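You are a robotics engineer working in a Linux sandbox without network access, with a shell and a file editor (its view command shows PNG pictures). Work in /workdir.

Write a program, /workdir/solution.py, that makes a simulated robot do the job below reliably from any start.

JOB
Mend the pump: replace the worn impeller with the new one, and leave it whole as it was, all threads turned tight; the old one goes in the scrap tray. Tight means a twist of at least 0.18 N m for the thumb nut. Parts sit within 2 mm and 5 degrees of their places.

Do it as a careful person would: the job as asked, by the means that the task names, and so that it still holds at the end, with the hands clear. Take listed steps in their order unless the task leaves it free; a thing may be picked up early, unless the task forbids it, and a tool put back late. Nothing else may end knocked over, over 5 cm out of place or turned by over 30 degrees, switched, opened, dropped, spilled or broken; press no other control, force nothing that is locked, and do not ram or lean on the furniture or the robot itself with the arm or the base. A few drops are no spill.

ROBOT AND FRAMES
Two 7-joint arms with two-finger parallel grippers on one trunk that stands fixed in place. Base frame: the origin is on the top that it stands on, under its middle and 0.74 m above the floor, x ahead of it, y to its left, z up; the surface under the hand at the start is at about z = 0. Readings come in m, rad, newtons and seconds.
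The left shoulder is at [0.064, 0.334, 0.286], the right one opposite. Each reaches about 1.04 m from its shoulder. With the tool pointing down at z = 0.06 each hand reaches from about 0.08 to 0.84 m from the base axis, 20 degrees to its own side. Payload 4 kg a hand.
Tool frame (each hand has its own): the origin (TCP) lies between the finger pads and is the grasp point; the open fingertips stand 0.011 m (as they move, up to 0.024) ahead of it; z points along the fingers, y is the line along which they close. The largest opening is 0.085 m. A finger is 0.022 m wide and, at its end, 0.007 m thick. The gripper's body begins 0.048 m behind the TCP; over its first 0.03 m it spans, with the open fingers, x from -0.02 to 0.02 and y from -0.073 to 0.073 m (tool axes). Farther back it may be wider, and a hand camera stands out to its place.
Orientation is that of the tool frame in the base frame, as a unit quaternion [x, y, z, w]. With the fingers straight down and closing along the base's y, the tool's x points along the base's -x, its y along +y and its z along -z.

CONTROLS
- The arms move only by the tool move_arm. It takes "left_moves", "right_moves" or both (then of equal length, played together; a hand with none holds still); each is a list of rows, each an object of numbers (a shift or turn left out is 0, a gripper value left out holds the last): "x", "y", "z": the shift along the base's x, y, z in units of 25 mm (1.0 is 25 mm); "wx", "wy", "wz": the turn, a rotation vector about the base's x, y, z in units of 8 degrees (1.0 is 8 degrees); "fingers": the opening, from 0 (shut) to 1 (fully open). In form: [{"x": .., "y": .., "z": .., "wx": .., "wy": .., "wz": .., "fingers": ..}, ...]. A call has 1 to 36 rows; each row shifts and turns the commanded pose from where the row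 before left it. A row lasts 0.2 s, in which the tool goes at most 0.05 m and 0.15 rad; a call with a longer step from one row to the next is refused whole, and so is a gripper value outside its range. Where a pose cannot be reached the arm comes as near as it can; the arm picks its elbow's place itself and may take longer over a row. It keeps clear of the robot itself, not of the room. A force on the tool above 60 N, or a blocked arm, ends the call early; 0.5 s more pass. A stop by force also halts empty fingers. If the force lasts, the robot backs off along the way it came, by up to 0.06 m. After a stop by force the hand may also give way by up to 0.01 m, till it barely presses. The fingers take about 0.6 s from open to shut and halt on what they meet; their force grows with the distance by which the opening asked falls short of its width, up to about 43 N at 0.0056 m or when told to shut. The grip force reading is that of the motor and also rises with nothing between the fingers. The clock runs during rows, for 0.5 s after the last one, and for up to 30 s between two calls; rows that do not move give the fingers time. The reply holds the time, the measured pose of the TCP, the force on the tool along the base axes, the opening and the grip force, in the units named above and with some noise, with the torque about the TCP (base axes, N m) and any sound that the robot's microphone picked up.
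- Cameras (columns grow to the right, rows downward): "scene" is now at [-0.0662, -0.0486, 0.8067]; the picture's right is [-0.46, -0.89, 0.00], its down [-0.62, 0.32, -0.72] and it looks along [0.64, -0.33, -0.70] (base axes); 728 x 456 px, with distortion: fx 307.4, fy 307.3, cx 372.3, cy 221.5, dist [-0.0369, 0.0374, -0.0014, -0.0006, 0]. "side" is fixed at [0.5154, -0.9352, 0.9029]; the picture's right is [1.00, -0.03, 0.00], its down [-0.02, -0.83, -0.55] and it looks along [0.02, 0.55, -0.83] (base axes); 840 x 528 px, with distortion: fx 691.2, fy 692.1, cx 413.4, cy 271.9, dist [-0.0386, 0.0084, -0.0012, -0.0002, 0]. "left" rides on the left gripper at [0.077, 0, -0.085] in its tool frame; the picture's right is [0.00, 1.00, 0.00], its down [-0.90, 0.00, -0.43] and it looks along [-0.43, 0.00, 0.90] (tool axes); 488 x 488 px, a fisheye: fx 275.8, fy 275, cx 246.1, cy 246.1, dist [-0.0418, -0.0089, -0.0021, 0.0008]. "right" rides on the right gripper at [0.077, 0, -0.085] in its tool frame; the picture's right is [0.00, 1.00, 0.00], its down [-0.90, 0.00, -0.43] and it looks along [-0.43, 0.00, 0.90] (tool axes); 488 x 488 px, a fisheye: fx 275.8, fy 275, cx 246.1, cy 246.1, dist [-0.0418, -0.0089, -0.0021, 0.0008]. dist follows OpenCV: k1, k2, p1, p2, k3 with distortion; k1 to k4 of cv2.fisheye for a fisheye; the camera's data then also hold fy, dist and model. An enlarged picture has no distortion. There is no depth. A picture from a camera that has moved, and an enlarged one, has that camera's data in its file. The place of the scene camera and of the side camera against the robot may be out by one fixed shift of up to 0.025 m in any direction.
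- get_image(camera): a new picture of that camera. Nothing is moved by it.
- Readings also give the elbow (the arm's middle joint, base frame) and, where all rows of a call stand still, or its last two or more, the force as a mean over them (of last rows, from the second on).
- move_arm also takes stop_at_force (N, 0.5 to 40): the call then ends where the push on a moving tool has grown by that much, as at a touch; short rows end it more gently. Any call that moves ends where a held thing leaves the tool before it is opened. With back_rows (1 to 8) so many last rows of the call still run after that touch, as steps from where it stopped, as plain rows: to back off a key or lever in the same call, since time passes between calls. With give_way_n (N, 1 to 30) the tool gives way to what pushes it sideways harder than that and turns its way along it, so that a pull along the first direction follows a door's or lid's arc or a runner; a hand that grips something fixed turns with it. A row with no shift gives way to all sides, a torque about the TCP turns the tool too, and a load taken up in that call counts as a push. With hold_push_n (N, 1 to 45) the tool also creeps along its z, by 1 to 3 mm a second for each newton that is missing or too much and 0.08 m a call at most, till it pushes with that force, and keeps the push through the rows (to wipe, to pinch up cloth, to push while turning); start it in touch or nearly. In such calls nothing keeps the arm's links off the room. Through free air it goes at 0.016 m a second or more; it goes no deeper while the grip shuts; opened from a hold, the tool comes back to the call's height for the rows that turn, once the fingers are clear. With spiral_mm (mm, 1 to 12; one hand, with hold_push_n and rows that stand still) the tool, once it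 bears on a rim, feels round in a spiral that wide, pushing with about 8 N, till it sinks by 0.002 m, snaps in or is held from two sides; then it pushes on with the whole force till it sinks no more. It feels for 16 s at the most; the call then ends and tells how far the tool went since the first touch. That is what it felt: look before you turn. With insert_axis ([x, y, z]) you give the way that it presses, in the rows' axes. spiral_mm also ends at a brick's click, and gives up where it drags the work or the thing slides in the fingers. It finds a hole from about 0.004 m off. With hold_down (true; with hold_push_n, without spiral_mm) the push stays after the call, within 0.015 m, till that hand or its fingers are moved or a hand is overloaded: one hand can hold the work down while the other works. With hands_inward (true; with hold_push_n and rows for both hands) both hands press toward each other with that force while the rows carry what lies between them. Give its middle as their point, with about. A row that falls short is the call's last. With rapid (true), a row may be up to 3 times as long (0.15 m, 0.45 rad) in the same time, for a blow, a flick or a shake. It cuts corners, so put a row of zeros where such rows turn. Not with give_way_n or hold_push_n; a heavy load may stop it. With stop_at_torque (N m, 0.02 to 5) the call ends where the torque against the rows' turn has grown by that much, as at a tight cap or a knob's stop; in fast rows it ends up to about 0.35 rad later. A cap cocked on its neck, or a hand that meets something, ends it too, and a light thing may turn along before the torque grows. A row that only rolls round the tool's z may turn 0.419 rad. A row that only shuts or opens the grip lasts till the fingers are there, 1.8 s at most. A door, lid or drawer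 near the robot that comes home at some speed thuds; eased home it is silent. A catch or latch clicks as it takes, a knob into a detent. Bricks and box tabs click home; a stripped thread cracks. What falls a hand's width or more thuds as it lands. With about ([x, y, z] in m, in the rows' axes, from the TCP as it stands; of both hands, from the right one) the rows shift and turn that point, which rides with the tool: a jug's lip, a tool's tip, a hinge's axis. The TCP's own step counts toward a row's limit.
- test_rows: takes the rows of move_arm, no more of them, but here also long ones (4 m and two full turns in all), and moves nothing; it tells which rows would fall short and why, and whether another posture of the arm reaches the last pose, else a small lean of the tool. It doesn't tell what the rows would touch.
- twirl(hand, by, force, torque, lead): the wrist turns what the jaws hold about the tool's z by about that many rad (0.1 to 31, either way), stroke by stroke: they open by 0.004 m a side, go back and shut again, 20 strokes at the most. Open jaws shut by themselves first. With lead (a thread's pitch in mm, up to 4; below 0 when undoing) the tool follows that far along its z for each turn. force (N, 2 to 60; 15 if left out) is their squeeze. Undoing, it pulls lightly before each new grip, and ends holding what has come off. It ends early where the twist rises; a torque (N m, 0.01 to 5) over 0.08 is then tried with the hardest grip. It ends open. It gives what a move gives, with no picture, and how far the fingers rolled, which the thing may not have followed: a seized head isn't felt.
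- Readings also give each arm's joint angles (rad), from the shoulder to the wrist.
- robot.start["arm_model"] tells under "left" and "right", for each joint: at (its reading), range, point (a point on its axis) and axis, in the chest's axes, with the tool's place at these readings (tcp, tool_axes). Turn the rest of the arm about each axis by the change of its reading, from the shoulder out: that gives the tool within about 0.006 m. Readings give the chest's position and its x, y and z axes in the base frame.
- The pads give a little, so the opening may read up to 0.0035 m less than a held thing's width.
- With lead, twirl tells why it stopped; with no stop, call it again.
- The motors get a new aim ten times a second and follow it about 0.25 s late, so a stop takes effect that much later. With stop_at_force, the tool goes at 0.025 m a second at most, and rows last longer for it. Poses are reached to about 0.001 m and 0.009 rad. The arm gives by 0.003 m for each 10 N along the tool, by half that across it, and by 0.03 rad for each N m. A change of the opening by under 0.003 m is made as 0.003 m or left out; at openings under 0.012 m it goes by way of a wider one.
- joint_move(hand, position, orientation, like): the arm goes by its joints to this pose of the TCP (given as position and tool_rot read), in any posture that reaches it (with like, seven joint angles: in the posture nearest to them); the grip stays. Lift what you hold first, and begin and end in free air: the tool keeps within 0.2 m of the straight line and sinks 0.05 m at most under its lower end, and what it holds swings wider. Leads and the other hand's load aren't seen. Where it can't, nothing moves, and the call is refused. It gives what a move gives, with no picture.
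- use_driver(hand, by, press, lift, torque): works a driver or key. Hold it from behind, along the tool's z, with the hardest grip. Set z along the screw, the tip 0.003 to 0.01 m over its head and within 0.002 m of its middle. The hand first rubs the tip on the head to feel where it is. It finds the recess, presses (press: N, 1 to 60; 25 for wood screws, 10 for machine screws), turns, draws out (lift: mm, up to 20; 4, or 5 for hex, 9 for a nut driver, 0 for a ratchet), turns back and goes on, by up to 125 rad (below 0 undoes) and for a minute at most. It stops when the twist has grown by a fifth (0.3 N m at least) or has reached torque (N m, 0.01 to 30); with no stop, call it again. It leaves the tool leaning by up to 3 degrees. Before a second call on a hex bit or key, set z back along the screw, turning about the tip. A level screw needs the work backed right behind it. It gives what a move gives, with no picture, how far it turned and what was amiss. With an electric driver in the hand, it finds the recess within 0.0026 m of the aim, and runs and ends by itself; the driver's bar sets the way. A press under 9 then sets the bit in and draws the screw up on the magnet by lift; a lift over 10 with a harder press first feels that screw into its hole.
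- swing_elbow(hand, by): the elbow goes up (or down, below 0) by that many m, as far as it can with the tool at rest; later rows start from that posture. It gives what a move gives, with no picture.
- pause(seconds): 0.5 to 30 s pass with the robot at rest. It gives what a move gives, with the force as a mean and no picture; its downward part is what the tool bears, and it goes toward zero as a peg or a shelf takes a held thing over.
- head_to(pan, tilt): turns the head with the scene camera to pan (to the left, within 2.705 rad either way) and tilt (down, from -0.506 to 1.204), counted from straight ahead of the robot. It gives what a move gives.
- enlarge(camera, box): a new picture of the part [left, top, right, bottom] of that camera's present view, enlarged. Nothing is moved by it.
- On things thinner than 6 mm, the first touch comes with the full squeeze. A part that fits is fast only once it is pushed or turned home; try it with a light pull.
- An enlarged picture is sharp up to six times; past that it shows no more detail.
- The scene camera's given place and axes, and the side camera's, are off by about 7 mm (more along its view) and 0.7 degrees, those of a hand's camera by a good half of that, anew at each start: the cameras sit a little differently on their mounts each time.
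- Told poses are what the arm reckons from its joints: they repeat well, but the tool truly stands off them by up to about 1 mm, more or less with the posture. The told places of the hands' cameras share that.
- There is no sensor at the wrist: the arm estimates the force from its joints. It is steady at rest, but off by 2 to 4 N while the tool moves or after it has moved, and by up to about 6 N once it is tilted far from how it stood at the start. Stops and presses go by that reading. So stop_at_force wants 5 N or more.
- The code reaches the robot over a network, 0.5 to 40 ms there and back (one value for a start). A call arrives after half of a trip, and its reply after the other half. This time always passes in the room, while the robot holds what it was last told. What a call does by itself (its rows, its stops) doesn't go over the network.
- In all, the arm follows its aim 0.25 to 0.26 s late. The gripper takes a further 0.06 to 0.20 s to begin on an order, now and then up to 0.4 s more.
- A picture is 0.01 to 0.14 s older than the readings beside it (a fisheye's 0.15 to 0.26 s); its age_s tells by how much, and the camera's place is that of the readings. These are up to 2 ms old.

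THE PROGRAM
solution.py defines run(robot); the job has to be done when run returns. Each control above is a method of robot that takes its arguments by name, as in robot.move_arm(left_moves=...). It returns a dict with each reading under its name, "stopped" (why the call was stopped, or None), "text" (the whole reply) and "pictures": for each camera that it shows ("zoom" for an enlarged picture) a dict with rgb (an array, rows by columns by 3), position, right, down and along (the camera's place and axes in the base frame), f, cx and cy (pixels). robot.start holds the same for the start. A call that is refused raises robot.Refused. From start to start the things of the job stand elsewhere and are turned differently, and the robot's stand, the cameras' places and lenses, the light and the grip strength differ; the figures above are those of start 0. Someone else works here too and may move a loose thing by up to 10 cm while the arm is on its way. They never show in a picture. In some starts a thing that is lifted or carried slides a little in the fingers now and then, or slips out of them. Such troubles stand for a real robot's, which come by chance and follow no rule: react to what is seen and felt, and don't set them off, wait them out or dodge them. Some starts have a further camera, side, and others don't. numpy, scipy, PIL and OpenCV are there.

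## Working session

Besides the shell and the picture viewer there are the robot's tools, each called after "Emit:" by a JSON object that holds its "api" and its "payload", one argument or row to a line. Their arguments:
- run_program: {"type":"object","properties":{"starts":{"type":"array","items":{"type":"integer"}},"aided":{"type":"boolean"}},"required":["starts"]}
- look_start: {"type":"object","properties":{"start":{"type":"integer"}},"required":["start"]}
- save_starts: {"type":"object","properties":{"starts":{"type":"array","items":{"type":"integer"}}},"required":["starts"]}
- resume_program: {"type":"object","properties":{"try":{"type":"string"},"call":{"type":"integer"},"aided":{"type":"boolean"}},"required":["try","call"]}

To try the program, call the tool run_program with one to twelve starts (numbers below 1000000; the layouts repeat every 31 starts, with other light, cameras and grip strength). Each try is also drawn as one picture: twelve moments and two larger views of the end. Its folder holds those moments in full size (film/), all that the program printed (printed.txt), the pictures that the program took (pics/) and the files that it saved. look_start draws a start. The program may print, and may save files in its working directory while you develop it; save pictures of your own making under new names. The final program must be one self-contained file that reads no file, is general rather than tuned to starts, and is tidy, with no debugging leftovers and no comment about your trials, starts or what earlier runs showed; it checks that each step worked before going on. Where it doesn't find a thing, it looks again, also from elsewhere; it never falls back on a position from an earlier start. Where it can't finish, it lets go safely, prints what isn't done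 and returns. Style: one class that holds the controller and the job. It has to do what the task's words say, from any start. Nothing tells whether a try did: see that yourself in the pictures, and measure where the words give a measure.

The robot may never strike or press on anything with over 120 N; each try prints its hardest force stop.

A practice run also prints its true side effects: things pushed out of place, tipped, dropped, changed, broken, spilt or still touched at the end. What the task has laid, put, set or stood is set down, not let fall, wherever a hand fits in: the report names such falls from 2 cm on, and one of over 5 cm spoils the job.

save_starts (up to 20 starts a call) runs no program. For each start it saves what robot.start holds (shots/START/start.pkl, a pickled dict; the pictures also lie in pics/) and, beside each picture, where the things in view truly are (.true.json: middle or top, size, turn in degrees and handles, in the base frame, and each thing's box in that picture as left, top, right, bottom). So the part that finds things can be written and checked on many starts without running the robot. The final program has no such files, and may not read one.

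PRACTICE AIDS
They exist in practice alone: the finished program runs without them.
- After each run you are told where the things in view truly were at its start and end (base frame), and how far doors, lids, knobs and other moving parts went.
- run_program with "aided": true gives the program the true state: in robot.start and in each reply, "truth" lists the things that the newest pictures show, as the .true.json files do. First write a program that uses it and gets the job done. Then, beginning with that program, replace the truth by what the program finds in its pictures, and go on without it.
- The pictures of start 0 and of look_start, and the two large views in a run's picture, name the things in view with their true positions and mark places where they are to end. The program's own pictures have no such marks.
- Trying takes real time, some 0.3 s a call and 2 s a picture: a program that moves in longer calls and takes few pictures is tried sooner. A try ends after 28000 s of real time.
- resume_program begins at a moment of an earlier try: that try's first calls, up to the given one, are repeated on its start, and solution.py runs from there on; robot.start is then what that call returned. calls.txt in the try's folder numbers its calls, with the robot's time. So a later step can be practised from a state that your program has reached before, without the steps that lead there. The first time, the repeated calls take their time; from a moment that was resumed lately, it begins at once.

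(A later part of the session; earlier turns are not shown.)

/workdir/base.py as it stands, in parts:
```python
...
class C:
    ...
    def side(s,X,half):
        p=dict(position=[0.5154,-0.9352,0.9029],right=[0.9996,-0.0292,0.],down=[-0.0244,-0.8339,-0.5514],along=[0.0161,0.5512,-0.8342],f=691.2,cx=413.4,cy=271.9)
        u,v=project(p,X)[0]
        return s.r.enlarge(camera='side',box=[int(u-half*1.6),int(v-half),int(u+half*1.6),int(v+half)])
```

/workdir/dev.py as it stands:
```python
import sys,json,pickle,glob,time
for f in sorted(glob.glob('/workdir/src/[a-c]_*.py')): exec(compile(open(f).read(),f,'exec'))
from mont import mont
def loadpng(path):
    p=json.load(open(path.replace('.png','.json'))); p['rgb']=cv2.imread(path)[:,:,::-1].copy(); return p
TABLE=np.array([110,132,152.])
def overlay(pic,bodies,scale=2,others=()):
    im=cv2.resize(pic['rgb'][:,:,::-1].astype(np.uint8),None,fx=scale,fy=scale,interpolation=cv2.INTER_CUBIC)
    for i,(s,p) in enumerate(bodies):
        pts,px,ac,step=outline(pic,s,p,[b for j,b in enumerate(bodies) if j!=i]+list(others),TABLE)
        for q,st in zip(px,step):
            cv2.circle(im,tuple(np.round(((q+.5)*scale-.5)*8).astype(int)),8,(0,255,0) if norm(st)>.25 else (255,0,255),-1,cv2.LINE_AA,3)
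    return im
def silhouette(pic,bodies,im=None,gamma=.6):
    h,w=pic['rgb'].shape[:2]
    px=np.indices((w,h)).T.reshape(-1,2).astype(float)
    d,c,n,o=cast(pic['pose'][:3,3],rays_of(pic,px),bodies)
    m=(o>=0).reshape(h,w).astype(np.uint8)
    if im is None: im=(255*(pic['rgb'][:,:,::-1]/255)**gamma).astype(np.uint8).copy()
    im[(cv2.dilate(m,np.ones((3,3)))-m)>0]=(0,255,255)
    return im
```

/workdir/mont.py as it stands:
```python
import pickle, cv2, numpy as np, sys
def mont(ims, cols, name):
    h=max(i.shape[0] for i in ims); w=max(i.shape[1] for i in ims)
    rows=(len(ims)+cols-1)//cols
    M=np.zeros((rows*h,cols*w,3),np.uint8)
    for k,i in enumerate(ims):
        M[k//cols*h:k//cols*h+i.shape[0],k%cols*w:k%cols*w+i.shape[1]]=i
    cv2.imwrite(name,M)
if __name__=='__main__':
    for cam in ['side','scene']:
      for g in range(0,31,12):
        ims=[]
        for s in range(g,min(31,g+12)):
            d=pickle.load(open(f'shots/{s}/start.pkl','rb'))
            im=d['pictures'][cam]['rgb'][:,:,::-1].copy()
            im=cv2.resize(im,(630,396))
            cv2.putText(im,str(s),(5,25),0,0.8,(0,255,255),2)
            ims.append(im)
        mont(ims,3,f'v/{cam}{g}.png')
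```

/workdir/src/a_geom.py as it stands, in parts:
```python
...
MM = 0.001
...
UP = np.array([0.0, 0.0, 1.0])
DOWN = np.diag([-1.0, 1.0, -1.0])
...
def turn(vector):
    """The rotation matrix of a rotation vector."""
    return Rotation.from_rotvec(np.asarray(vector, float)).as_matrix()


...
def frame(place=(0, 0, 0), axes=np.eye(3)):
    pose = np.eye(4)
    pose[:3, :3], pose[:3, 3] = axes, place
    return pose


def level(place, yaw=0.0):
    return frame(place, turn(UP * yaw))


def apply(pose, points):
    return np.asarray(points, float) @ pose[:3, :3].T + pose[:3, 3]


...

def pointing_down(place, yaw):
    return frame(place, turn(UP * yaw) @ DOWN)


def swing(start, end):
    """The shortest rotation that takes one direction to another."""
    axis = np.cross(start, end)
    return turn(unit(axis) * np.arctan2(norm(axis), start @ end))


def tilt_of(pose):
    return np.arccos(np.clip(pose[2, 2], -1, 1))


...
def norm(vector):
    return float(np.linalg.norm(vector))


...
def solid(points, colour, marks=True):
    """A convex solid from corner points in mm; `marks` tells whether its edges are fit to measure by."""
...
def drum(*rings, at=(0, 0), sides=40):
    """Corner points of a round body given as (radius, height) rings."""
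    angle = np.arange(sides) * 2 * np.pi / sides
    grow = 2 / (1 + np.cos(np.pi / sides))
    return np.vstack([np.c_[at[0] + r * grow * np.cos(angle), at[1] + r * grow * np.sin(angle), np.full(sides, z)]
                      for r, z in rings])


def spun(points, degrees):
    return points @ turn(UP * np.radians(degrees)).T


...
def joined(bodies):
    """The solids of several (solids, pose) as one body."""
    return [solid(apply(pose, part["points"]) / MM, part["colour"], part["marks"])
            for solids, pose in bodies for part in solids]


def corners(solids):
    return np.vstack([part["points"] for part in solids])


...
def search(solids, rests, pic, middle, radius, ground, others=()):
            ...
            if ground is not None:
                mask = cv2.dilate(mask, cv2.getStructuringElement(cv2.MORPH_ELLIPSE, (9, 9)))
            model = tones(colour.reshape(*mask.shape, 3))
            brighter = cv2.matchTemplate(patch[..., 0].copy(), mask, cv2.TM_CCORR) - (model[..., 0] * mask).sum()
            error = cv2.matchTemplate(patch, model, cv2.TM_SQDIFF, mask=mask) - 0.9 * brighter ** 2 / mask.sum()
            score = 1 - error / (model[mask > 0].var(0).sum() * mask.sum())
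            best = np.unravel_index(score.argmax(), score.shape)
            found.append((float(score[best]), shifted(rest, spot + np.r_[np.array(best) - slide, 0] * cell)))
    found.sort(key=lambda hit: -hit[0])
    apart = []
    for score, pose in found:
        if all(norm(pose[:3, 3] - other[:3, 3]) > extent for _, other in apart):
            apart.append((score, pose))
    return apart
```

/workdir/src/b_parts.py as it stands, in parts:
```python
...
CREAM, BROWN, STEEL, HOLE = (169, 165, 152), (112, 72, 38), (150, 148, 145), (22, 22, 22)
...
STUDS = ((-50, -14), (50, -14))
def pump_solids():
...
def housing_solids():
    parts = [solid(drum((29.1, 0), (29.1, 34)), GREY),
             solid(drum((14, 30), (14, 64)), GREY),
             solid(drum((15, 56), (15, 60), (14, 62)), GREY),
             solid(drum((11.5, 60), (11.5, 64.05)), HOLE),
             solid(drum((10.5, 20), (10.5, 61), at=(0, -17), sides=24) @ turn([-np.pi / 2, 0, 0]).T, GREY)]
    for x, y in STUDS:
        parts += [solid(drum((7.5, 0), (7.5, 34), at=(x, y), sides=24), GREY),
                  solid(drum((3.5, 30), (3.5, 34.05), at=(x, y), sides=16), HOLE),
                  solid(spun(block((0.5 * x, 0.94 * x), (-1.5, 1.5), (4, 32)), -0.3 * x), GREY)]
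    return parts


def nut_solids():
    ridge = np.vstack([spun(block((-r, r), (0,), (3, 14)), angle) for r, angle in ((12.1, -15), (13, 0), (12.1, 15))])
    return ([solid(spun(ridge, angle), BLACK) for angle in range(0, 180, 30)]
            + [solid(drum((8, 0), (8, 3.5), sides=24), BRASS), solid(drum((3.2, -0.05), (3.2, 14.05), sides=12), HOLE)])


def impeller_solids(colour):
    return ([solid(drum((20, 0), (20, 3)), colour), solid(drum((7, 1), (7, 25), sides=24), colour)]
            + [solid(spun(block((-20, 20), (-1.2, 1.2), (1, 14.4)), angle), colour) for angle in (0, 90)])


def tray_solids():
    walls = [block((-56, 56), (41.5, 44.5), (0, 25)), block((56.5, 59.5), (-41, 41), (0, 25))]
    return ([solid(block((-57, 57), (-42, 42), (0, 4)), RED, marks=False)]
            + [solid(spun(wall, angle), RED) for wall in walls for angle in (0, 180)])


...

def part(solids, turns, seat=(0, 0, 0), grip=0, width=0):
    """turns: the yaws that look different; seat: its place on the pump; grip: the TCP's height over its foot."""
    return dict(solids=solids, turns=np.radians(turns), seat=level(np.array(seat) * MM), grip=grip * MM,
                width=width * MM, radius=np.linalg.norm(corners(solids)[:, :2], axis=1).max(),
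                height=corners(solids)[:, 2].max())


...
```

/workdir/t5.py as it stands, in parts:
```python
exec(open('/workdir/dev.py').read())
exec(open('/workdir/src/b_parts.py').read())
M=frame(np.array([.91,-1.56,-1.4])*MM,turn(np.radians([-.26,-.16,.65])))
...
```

View /workdir/v/m.png

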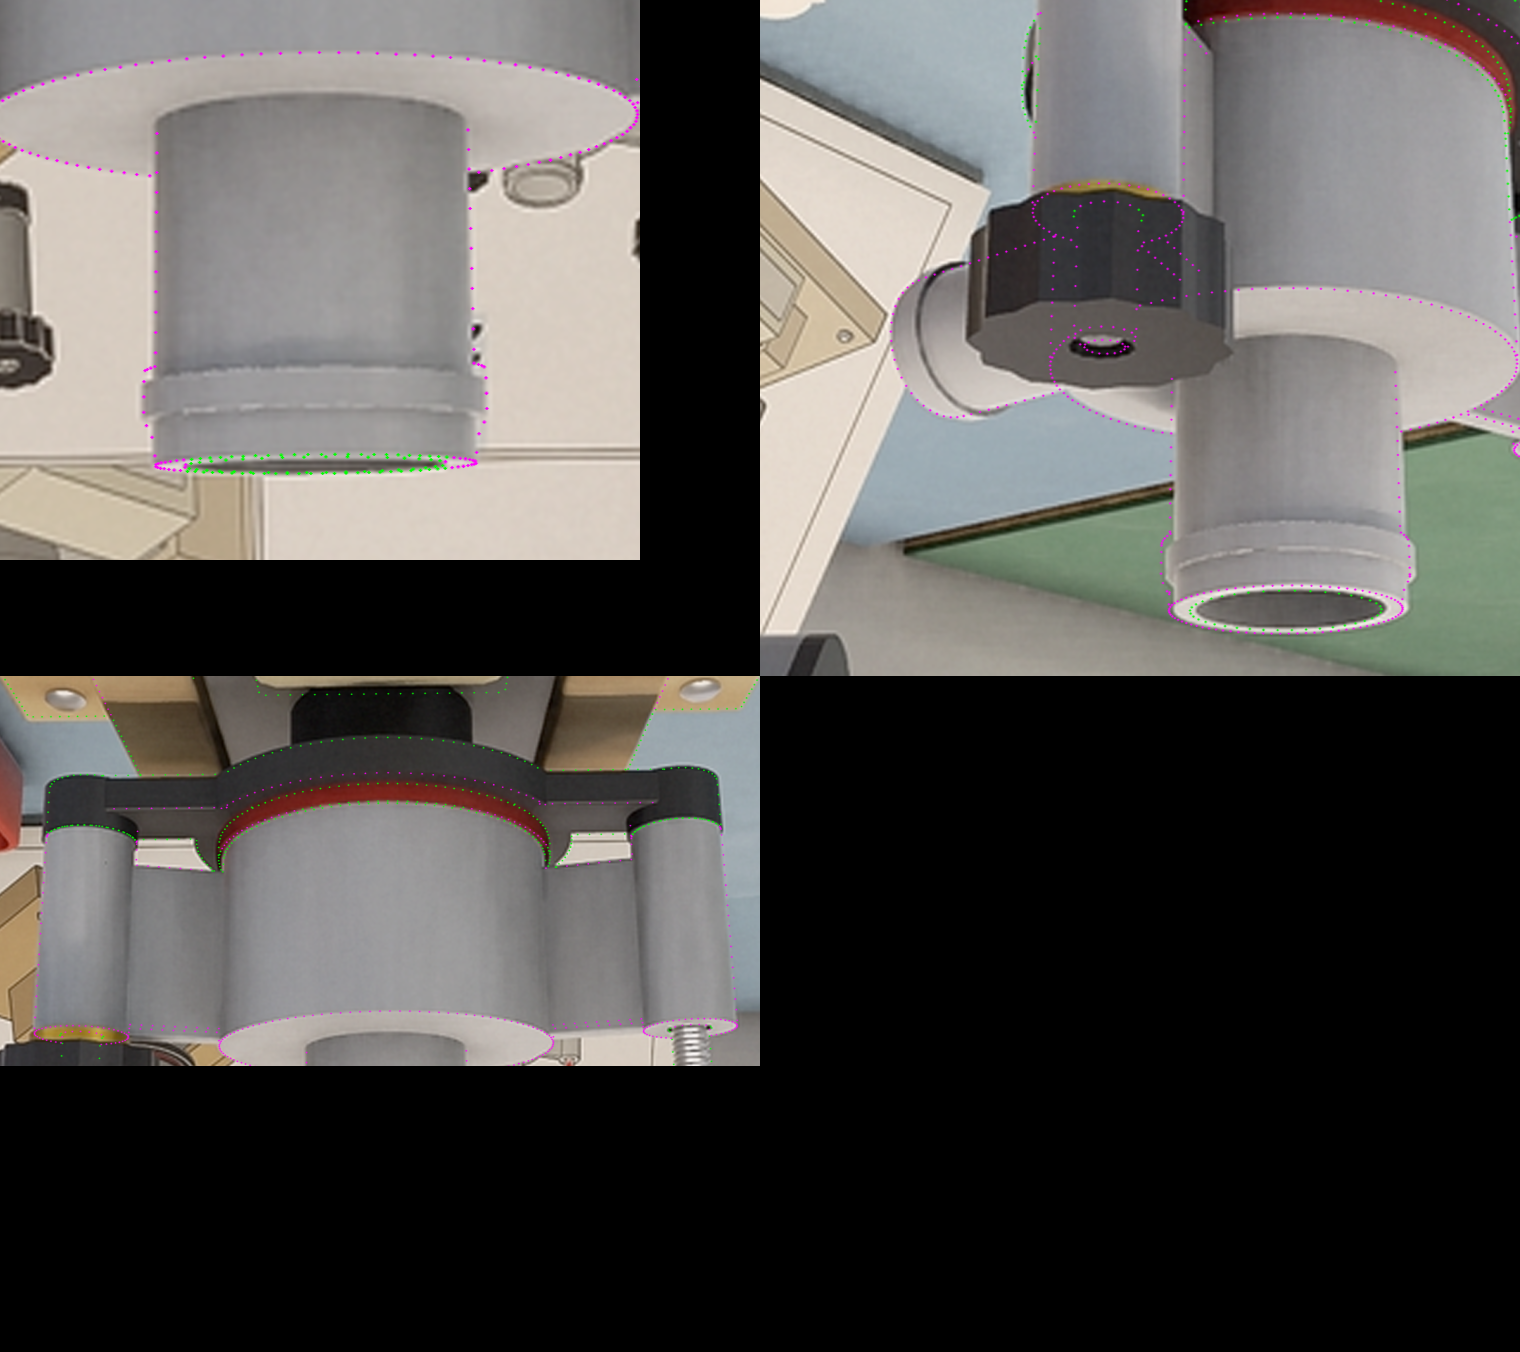

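```bash
cd /workdir; python3 - <<'E'
s=open('src/b_parts.py').read()
s=s.replace("drum((15, 56), (15, 60), (14, 62))","drum((15, 56), (15, 60))").replace("(4, 32)","(4, 33.9)")
s=s.replace('''             solid(drum((11.5, 60), (11.5, 64.05)), HOLE),
''','''             solid(drum((11.5, 60), (11.5, 64.05)), HOLE),
             solid(drum((26, -0.05), (26, 4)), (95, 95, 95)),
''').replace("drum((3.5, 30), (3.5, 34.05)","drum((3.5, -0.05), (3.5, 34.05)")
open('src/b_parts.py','w').write(s)
E
python3 - <<'E'
exec(open('/workdir/dev.py').read())
from scipy.spatial import Delaunay
def stable(solids,com):
    P=corners(solids)/MM; h=ConvexHull(P); out={}
    for simp,eq in zip(h.simplices,h.equations):
        n=eq[:3]; on=P[np.abs(P@n+eq[3])<.12]
        R=swing(n,-UP); q=(on-com)@R.T
        try: hh=ConvexHull(q[:,:2])
        except Exception: continue
        m=-hh.equations[:,2].max()
        if m>0:
            up=-n; tilt=np.degrees(np.arccos(np.clip(up[2],-1,1))); az=np.degrees(np.arctan2(up[1],up[0]))
            out[(round(tilt),round(az) if 1<tilt<179 else 0)]=(round(m,1),round(-q[0,2],1))
    return out
for com in ([0,1,22],[0,3,26]): print('housing',stable(housing_solids(),np.array(com)))
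for z in(6,7.6,9): print('imp',stable(impeller_solids(CREAM),np.array([0,0,z])))
print('nut',stable(nut_solids(),np.array([0,0,7.])))
E
```

```text
housing {(90, -33): (np.float64(3.9), np.float64(41.4)), (117, 81): (np.float64(0.2), np.float64(32.3)), (96, -34): (np.float64(0.7), np.float64(41.6)), (117, 99): (np.float64(0.2), np.float64(32.3)), (90, -147): (np.float64(3.9), np.float64(41.4)), (128, -39): (np.float64(16.3), np.float64(36.2)), (96, -146): (np.float64(0.7), np.float64(41.6)), (128, -141): (np.float64(16.3), np.float64(36.3)), (90, 85): (np.float64(2.2), np.float64(30.1)), (90, 81): (np.float64(0.2), np.float64(30.1)), (90, 94): (np.float64(2.2), np.float64(30.1)), (90, 99): (np.float64(0.2), np.float64(30.1)), (117, 94): (np.float64(2.1), np.float64(32.2)), (117, 85): (np.float64(2.1), np.float64(32.2)), (146, 157): (np.float64(0.7), np.float64(42.9)), (90, -90): (np.float64(5.5), np.float64(60.0)), (146, 22): (np.float64(0.7), np.float64(42.9)), (0, 0): (np.float64(28.1), np.float64(22.0)), (180, 0): (np.float64(13.0), np.float64(-42.0))}
housing {(117, 81): (np.float64(0.5), np.float64(32.3)), (117, 99): (np.float64(0.5), np.float64(32.3)), (144, 143): (np.float64(0.5), np.float64(40.0)), (145, 148): (np.float64(0.7), np.float64(40.1)), (128, -39): (np.float64(13.6), np.float64(32.8)), (142, -100): (np.float64(0.1), np.float64(36.6)), (145, 31): (np.float64(0.7), np.float64(40.1)), (144, 38): (np.float64(0.5), np.float64(40.1)), (142, -80): (np.float64(0.1), np.float64(36.7)), (128, -141): (np.float64(13.6), np.float64(32.8)), (90, 85): (np.float64(2.1), np.float64(32.0)), (90, 81): (np.float64(0.5), np.float64(32.1)), (90, 94): (np.float64(2.1), np.float64(32.0)), (90, 99): (np.float64(0.5), np.float64(32.1)), (117, 94): (np.float64(1.8), np.float64(32.2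)), (117, 85): (np.float64(1.8), np.float64(32.2)), (90, -90): (np.float64(1.5), np.float64(58.0)), (0, 0): (np.float64(26.1), np.float64(26.0)), (180, 0): (np.float64(11.0), np.float64(-38.0))}
imp {(114, -135): (np.float64(1.6), np.float64(17.1)), (127, -135): (np.float64(2.3), np.float64(17.0)), (141, -180): (np.float64(0.5), np.float64(19.2)), (114, 135): (np.float64(1.6), np.float64(17.1)), (114, 45): (np.float64(1.6), np.float64(17.1)), (91, 14): (np.float64(0.0), np.float64(19.8)), (127, 45): (np.float64(2.3), np.float64(17.0)), (90, 180): (np.float64(1.2), np.float64(20.0)), (91, -166): (np.float64(0.0), np.float64(19.8)), (90, 90): (np.float64(1.2), np.float64(20.0)), (127, 135): (np.float64(2.3), np.float64(17.0)), (127, -45): (np.float64(2.3), np.float64(17.0)), (90, 0): (np.float64(1.2), np.float64(20.0)), (91, 103): (np.float64(0.0), np.float64(19.8)), (141, 0): (np.float64(0.5), np.float64(19.2)), (141, 90): (np.float64(0.5), np.float64(19.2)), (91, -13): (np.float64(0.0), np.float64(19.8)), (90, -90): (np.float64(1.2), np.float64(20.0)), (141, -90): (np.float64(0.5), np.float64(19.2)), (91, -104): (np.float64(0.0), np.float64(19.8)), (91, 77): (np.float64(0.0), np.float64(19.8)), (91, -77): (np.float64(0.0), np.float64(19.8)), (114, -45): (np.float64(1.6), np.float64(17.1)), (91, 167): (np.float64(0.0), np.float64(19.8)), (90, 1): (np.float64(0.7), np.float64(20.0)), (90, 179): (np.float64(0.7), np.float64(20.0)), (90, 174): (np.float64(0.4), np.float64(19.9)), (90, 91): (np.float64(0.7), np.float64(20.0)), (90, 96): (np.float64(0.4), np.float64(19.9)), (90, -1): (np.float64(0.7), np.float64(20.0)), (90, -6): (np.float64(0.4), np.float64(20.0)), (90, -91): (np.float64(0.7), np.float64(20.0)), (90, -179): (np.float64(0.7), np.float64(20.0)), (90, -174): (np.float64(0.4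), np.float64(19.9)), (90, -96): (np.float64(0.4), np.float64(20.0)), (90, 89): (np.float64(0.7), np.float64(20.0)), (90, 84): (np.float64(0.4), np.float64(20.0)), (90, -89): (np.float64(0.7), np.float64(20.0)), (90, -84): (np.float64(0.4), np.float64(19.9)), (90, 6): (np.float64(0.4), np.float64(19.9)), (0, 0): (np.float64(20.0), np.float64(6.0)), (180, 0): (np.float64(7.0), np.float64(-19.0))}
imp {(114, -135): (np.float64(0.2), np.float64(16.5)), (127, -135): (np.float64(3.6), np.float64(16.1)), (141, -180): (np.float64(0.4), np.float64(17.9)), (114, 135): (np.float64(0.2), np.float64(16.5)), (114, 45): (np.float64(0.2), np.float64(16.5)), (127, 45): (np.float64(3.6), np.float64(16.1)), (90, 180): (np.float64(1.2), np.float64(20.0)), (90, 90): (np.float64(1.2), np.float64(20.0)), (127, 135): (np.float64(3.6), np.float64(16.1)), (127, -45): (np.float64(3.6), np.float64(16.1)), (90, 0): (np.float64(1.2), np.float64(20.0)), (141, 0): (np.float64(0.4), np.float64(17.9)), (141, -172): (np.float64(0.1), np.float64(17.9)), (141, 172): (np.float64(0.1), np.float64(17.9)), (141, 90): (np.float64(0.4), np.float64(17.9)), (90, -90): (np.float64(1.2), np.float64(20.0)), (141, -90): (np.float64(0.4), np.float64(17.9)), (141, -8): (np.float64(0.1), np.float64(17.9)), (141, 97): (np.float64(0.1), np.float64(17.9)), (114, -45): (np.float64(0.2), np.float64(16.5)), (141, -83): (np.float64(0.1), np.float64(17.9)), (141, 7): (np.float64(0.1), np.float64(17.9)), (141, 83): (np.float64(0.1), np.float64(17.9)), (141, -97): (np.float64(0.1), np.float64(17.9)), (90, 1): (np.float64(0.7), np.float64(20.0)), (90, 179): (np.float64(0.7), np.float64(20.0)), (90, 174): (np.float64(0.1), np.float64(19.9)), (90, 91): (np.float64(0.7), np.float64(20.0)), (90, 96): (np.float64(0.1), np.float64(19.9)),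 (90, -1): (np.float64(0.7), np.float64(20.0)), (90, -6): (np.float64(0.1), np.float64(20.0)), (90, -91): (np.float64(0.7), np.float64(20.0)), (90, -179): (np.float64(0.7), np.float64(20.0)), (90, -174): (np.float64(0.1), np.float64(19.9)), (90, -96): (np.float64(0.1), np.float64(20.0)), (90, 89): (np.float64(0.7), np.float64(20.0)), (90, 84): (np.float64(0.1), np.float64(20.0)), (90, -89): (np.float64(0.7), np.float64(20.0)), (90, -84): (np.float64(0.1), np.float64(19.9)), (90, 6): (np.float64(0.1), np.float64(19.9)), (0, 0): (np.float64(20.0), np.float64(7.6)), (180, 0): (np.float64(7.0), np.float64(-17.4))}
imp {(127, -135): (np.float64(4.7), np.float64(15.2)), (141, -180): (np.float64(0.3), np.float64(16.8)), (127, 45): (np.float64(4.7), np.float64(15.2)), (90, 180): (np.float64(1.2), np.float64(20.0)), (90, 90): (np.float64(1.2), np.float64(20.0)), (127, 135): (np.float64(4.7), np.float64(15.2)), (127, -45): (np.float64(4.7), np.float64(15.2)), (90, 0): (np.float64(1.2), np.float64(20.0)), (141, 0): (np.float64(0.3), np.float64(16.8)), (141, -172): (np.float64(0.3), np.float64(16.8)), (141, 172): (np.float64(0.3), np.float64(16.8)), (141, 90): (np.float64(0.3), np.float64(16.8)), (90, -90): (np.float64(1.2), np.float64(20.0)), (141, -90): (np.float64(0.3), np.float64(16.8)), (141, -8): (np.float64(0.3), np.float64(16.8)), (141, 97): (np.float64(0.3), np.float64(16.8)), (141, -83): (np.float64(0.3), np.float64(16.8)), (141, 7): (np.float64(0.3), np.float64(16.8)), (141, 83): (np.float64(0.3), np.float64(16.8)), (141, -97): (np.float64(0.3), np.float64(16.8)), (90, 1): (np.float64(0.7), np.float64(20.0)), (90, 179): (np.float64(0.7), np.float64(20.0)), (90, 91): (np.float64(0.7), np.float64(20.0)), (90, -1): (np.float64(0.7), np.float64(20.0)), (90, -91): (np.float64(0.7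), np.float64(20.0)), (90, -179): (np.float64(0.7), np.float64(20.0)), (90, 89): (np.float64(0.7), np.float64(20.0)), (90, -89): (np.float64(0.7), np.float64(20.0)), (0, 0): (np.float64(20.0), np.float64(9.0)), (180, 0): (np.float64(7.0), np.float64(-16.0))}
nut {(1, 0): (np.float64(3.2), np.float64(7.1)), (90, 45): (np.float64(3.4), np.float64(12.6)), (90, 15): (np.float64(3.4), np.float64(12.6)), (90, 75): (np.float64(3.4), np.float64(12.6)), (90, -75): (np.float64(3.4), np.float64(12.6)), (90, 105): (np.float64(3.4), np.float64(12.6)), (90, 135): (np.float64(3.4), np.float64(12.6)), (180, 0): (np.float64(9.2), np.float64(7.0)), (90, -15): (np.float64(3.4), np.float64(12.6)), (90, -45): (np.float64(3.4), np.float64(12.6)), (90, 165): (np.float64(3.4), np.float64(12.6)), (90, -165): (np.float64(3.4), np.float64(12.6)), (90, -105): (np.float64(3.4), np.float64(12.6)), (90, -135): (np.float64(3.4), np.float64(12.6)), (0, 0): (np.float64(8.0), np.float64(7.0))}
```

```bash
cd /workdir; python3 - <<'E'
s=open('src/b_parts.py').read()
i=s.index('def part(solids')
s=s[:i]+'''def resting(solids, tilt, side, yaws):
    """The poses of a body that lies on the table, tilted by so many degrees with that side of it on top."""
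    up = spun(turn([0, np.radians(tilt), 0]) @ UP, side)
    axes = swing(up, UP) if tilt < 180 else DOWN
    points = corners(solids) @ axes.T
    middle = axes @ UP * corners(solids)[:, 2].max() / 2
    return [level((0, 0, 0), yaw) @ frame(-np.r_[middle[:2], points[:, 2].min()], axes) for yaw in np.radians(yaws)]


def part(solids, yaws, seat=(0, 0, 0), grip=0, holds=((0, 0, 0),), spins=(0,), tipped=()):
    """What is known of a thing.

    yaws: those to search for; seat: its place on the pump; grip: the TCP's height over its foot;
    holds: its round stretches (from, to, width), the usual one first; spins: turns about its axis that a
    fit starts from; tipped: (tilt, side) of the ways in which it may lie after a fall.
    """
    points = corners(solids)
    return dict(solids=solids, seat=level(np.array(seat) * MM), grip=grip * MM, holds=np.array(holds) * MM,
                width=holds[0][2] * MM, spins=np.radians(spins), upright=resting(solids, 0, 0, yaws),
                tipped=[pose for tilt, side in tipped
                        for pose in resting(solids, tilt, side, range(0, 360, 20) if tilt < 180 else yaws)],
                radius=np.linalg.norm(points[:, :2], axis=1).max(), height=points[:, 2].max())


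NUTS = ("first nut", "second nut")
PARTS = {"pump": part(pump_solids(), range(0, 360, 20)),
         "tray": part(tray_solids(), range(0, 180, 15)),
         "housing": part(housing_solids(), range(0, 360, 15), (0, 0, 75), 60, ((38, 64, 28), (2, 32, 58)),
                         tipped=((128, -39), (128, -141), (90, -33), (90, -147), (90, 90), (117, 90), (145, 30),
                                 (145, 150), (180, 0))),
         **{name: part(impeller_solids(colour), (0,), (0, 0, 80), 39.5, ((15, 25, 14), (0, 3, 40)), (0, 30, 60),
                       tipped=((127, 45), (90, 0), (180, 0)))
            for name, colour in (("worn impeller", BROWN), ("new impeller", CREAM))},
         **{name: part(nut_solids(), (0,), (*stud, 109), 24.8, ((3, 14, 25.5),), (0, 10, 20),
                       tipped=((90, 15), (180, 0)))
            for name, stud in zip(NUTS, STUDS)}}
WHOLE = joined([(PARTS[name]["solids"], PARTS[name]["seat"] @ level((0, 0, 0), np.radians(15) * (name in NUTS)))
                for name in ("pump", "housing", *NUTS)])
PITCH = 1 * MM
THREAD = 6 * MM
TIGHT = 0.30
LEANS = np.radians(np.arange(-36, 55, 9))
'''
open('src/b_parts.py','w').write(s)

s=open('src/a_geom.py').read()
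s=s.replace('''    found.sort(key=lambda hit: -hit[0])
    apart = []
    for score, pose in found:
        if all(norm(pose[:3, 3] - other[:3, 3]) > extent for _, other in apart):
            apart.append((score, pose))
    return apart
''','''    return sorted(found, key=lambda hit: -hit[0])


def apart(hits, gap):
    """The best hit of each place."""
    kept = []
    for score, pose in hits:
        if all(norm((pose - other)[:2, 3]) > gap for _, other in kept):
            kept.append((score, pose))
    return kept
''')
s=s.replace('''def pointing_down(place, yaw):
    return frame(place, turn(UP * yaw) @ DOWN)''','''def pointing_down(place, yaw, lean=0.0):
    """A tool pose; a positive lean raises the camera's side."""
    return frame(place, turn(UP * yaw) @ DOWN @ turn([0, lean, 0]))''')
open('src/a_geom.py','w').write(s)
E
python3 - <<'E'
exec(open('/workdir/dev.py').read())
T=pointing_down((0,0,0),0,.5); print(T[:3,:3].T@UP, apply(T,[.077,0,-.085]))
for n in PARTS: print(n,len(PARTS[n]['upright']),len(PARTS[n]['tipped']),[round(np.degrees(tilt_of(p))) for p in PARTS[n]['tipped'][::18]], PARTS[n]['upright'][0][:3,3])
E
```

```text
[ 0.47942554  0.         -0.87758256] [-0.02682269  0.          0.11151028]
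pump 18 0 [] [0. 0. 0.]
tray 12 0 [] [0. 0. 0.]
housing 24 168 [128, 128, 90, 90, 90, 117, 145, 145, 180, 180] [0.      0.      0.00005]
worn impeller 1 37 [127, 90, 180] [0. 0. 0.]
new impeller 1 37 [127, 90, 180] [0. 0. 0.]
first nut 1 19 [90, 180] [0.      0.      0.00005]
second nut 1 19 [90, 180] [0.      0.      0.00005]
```

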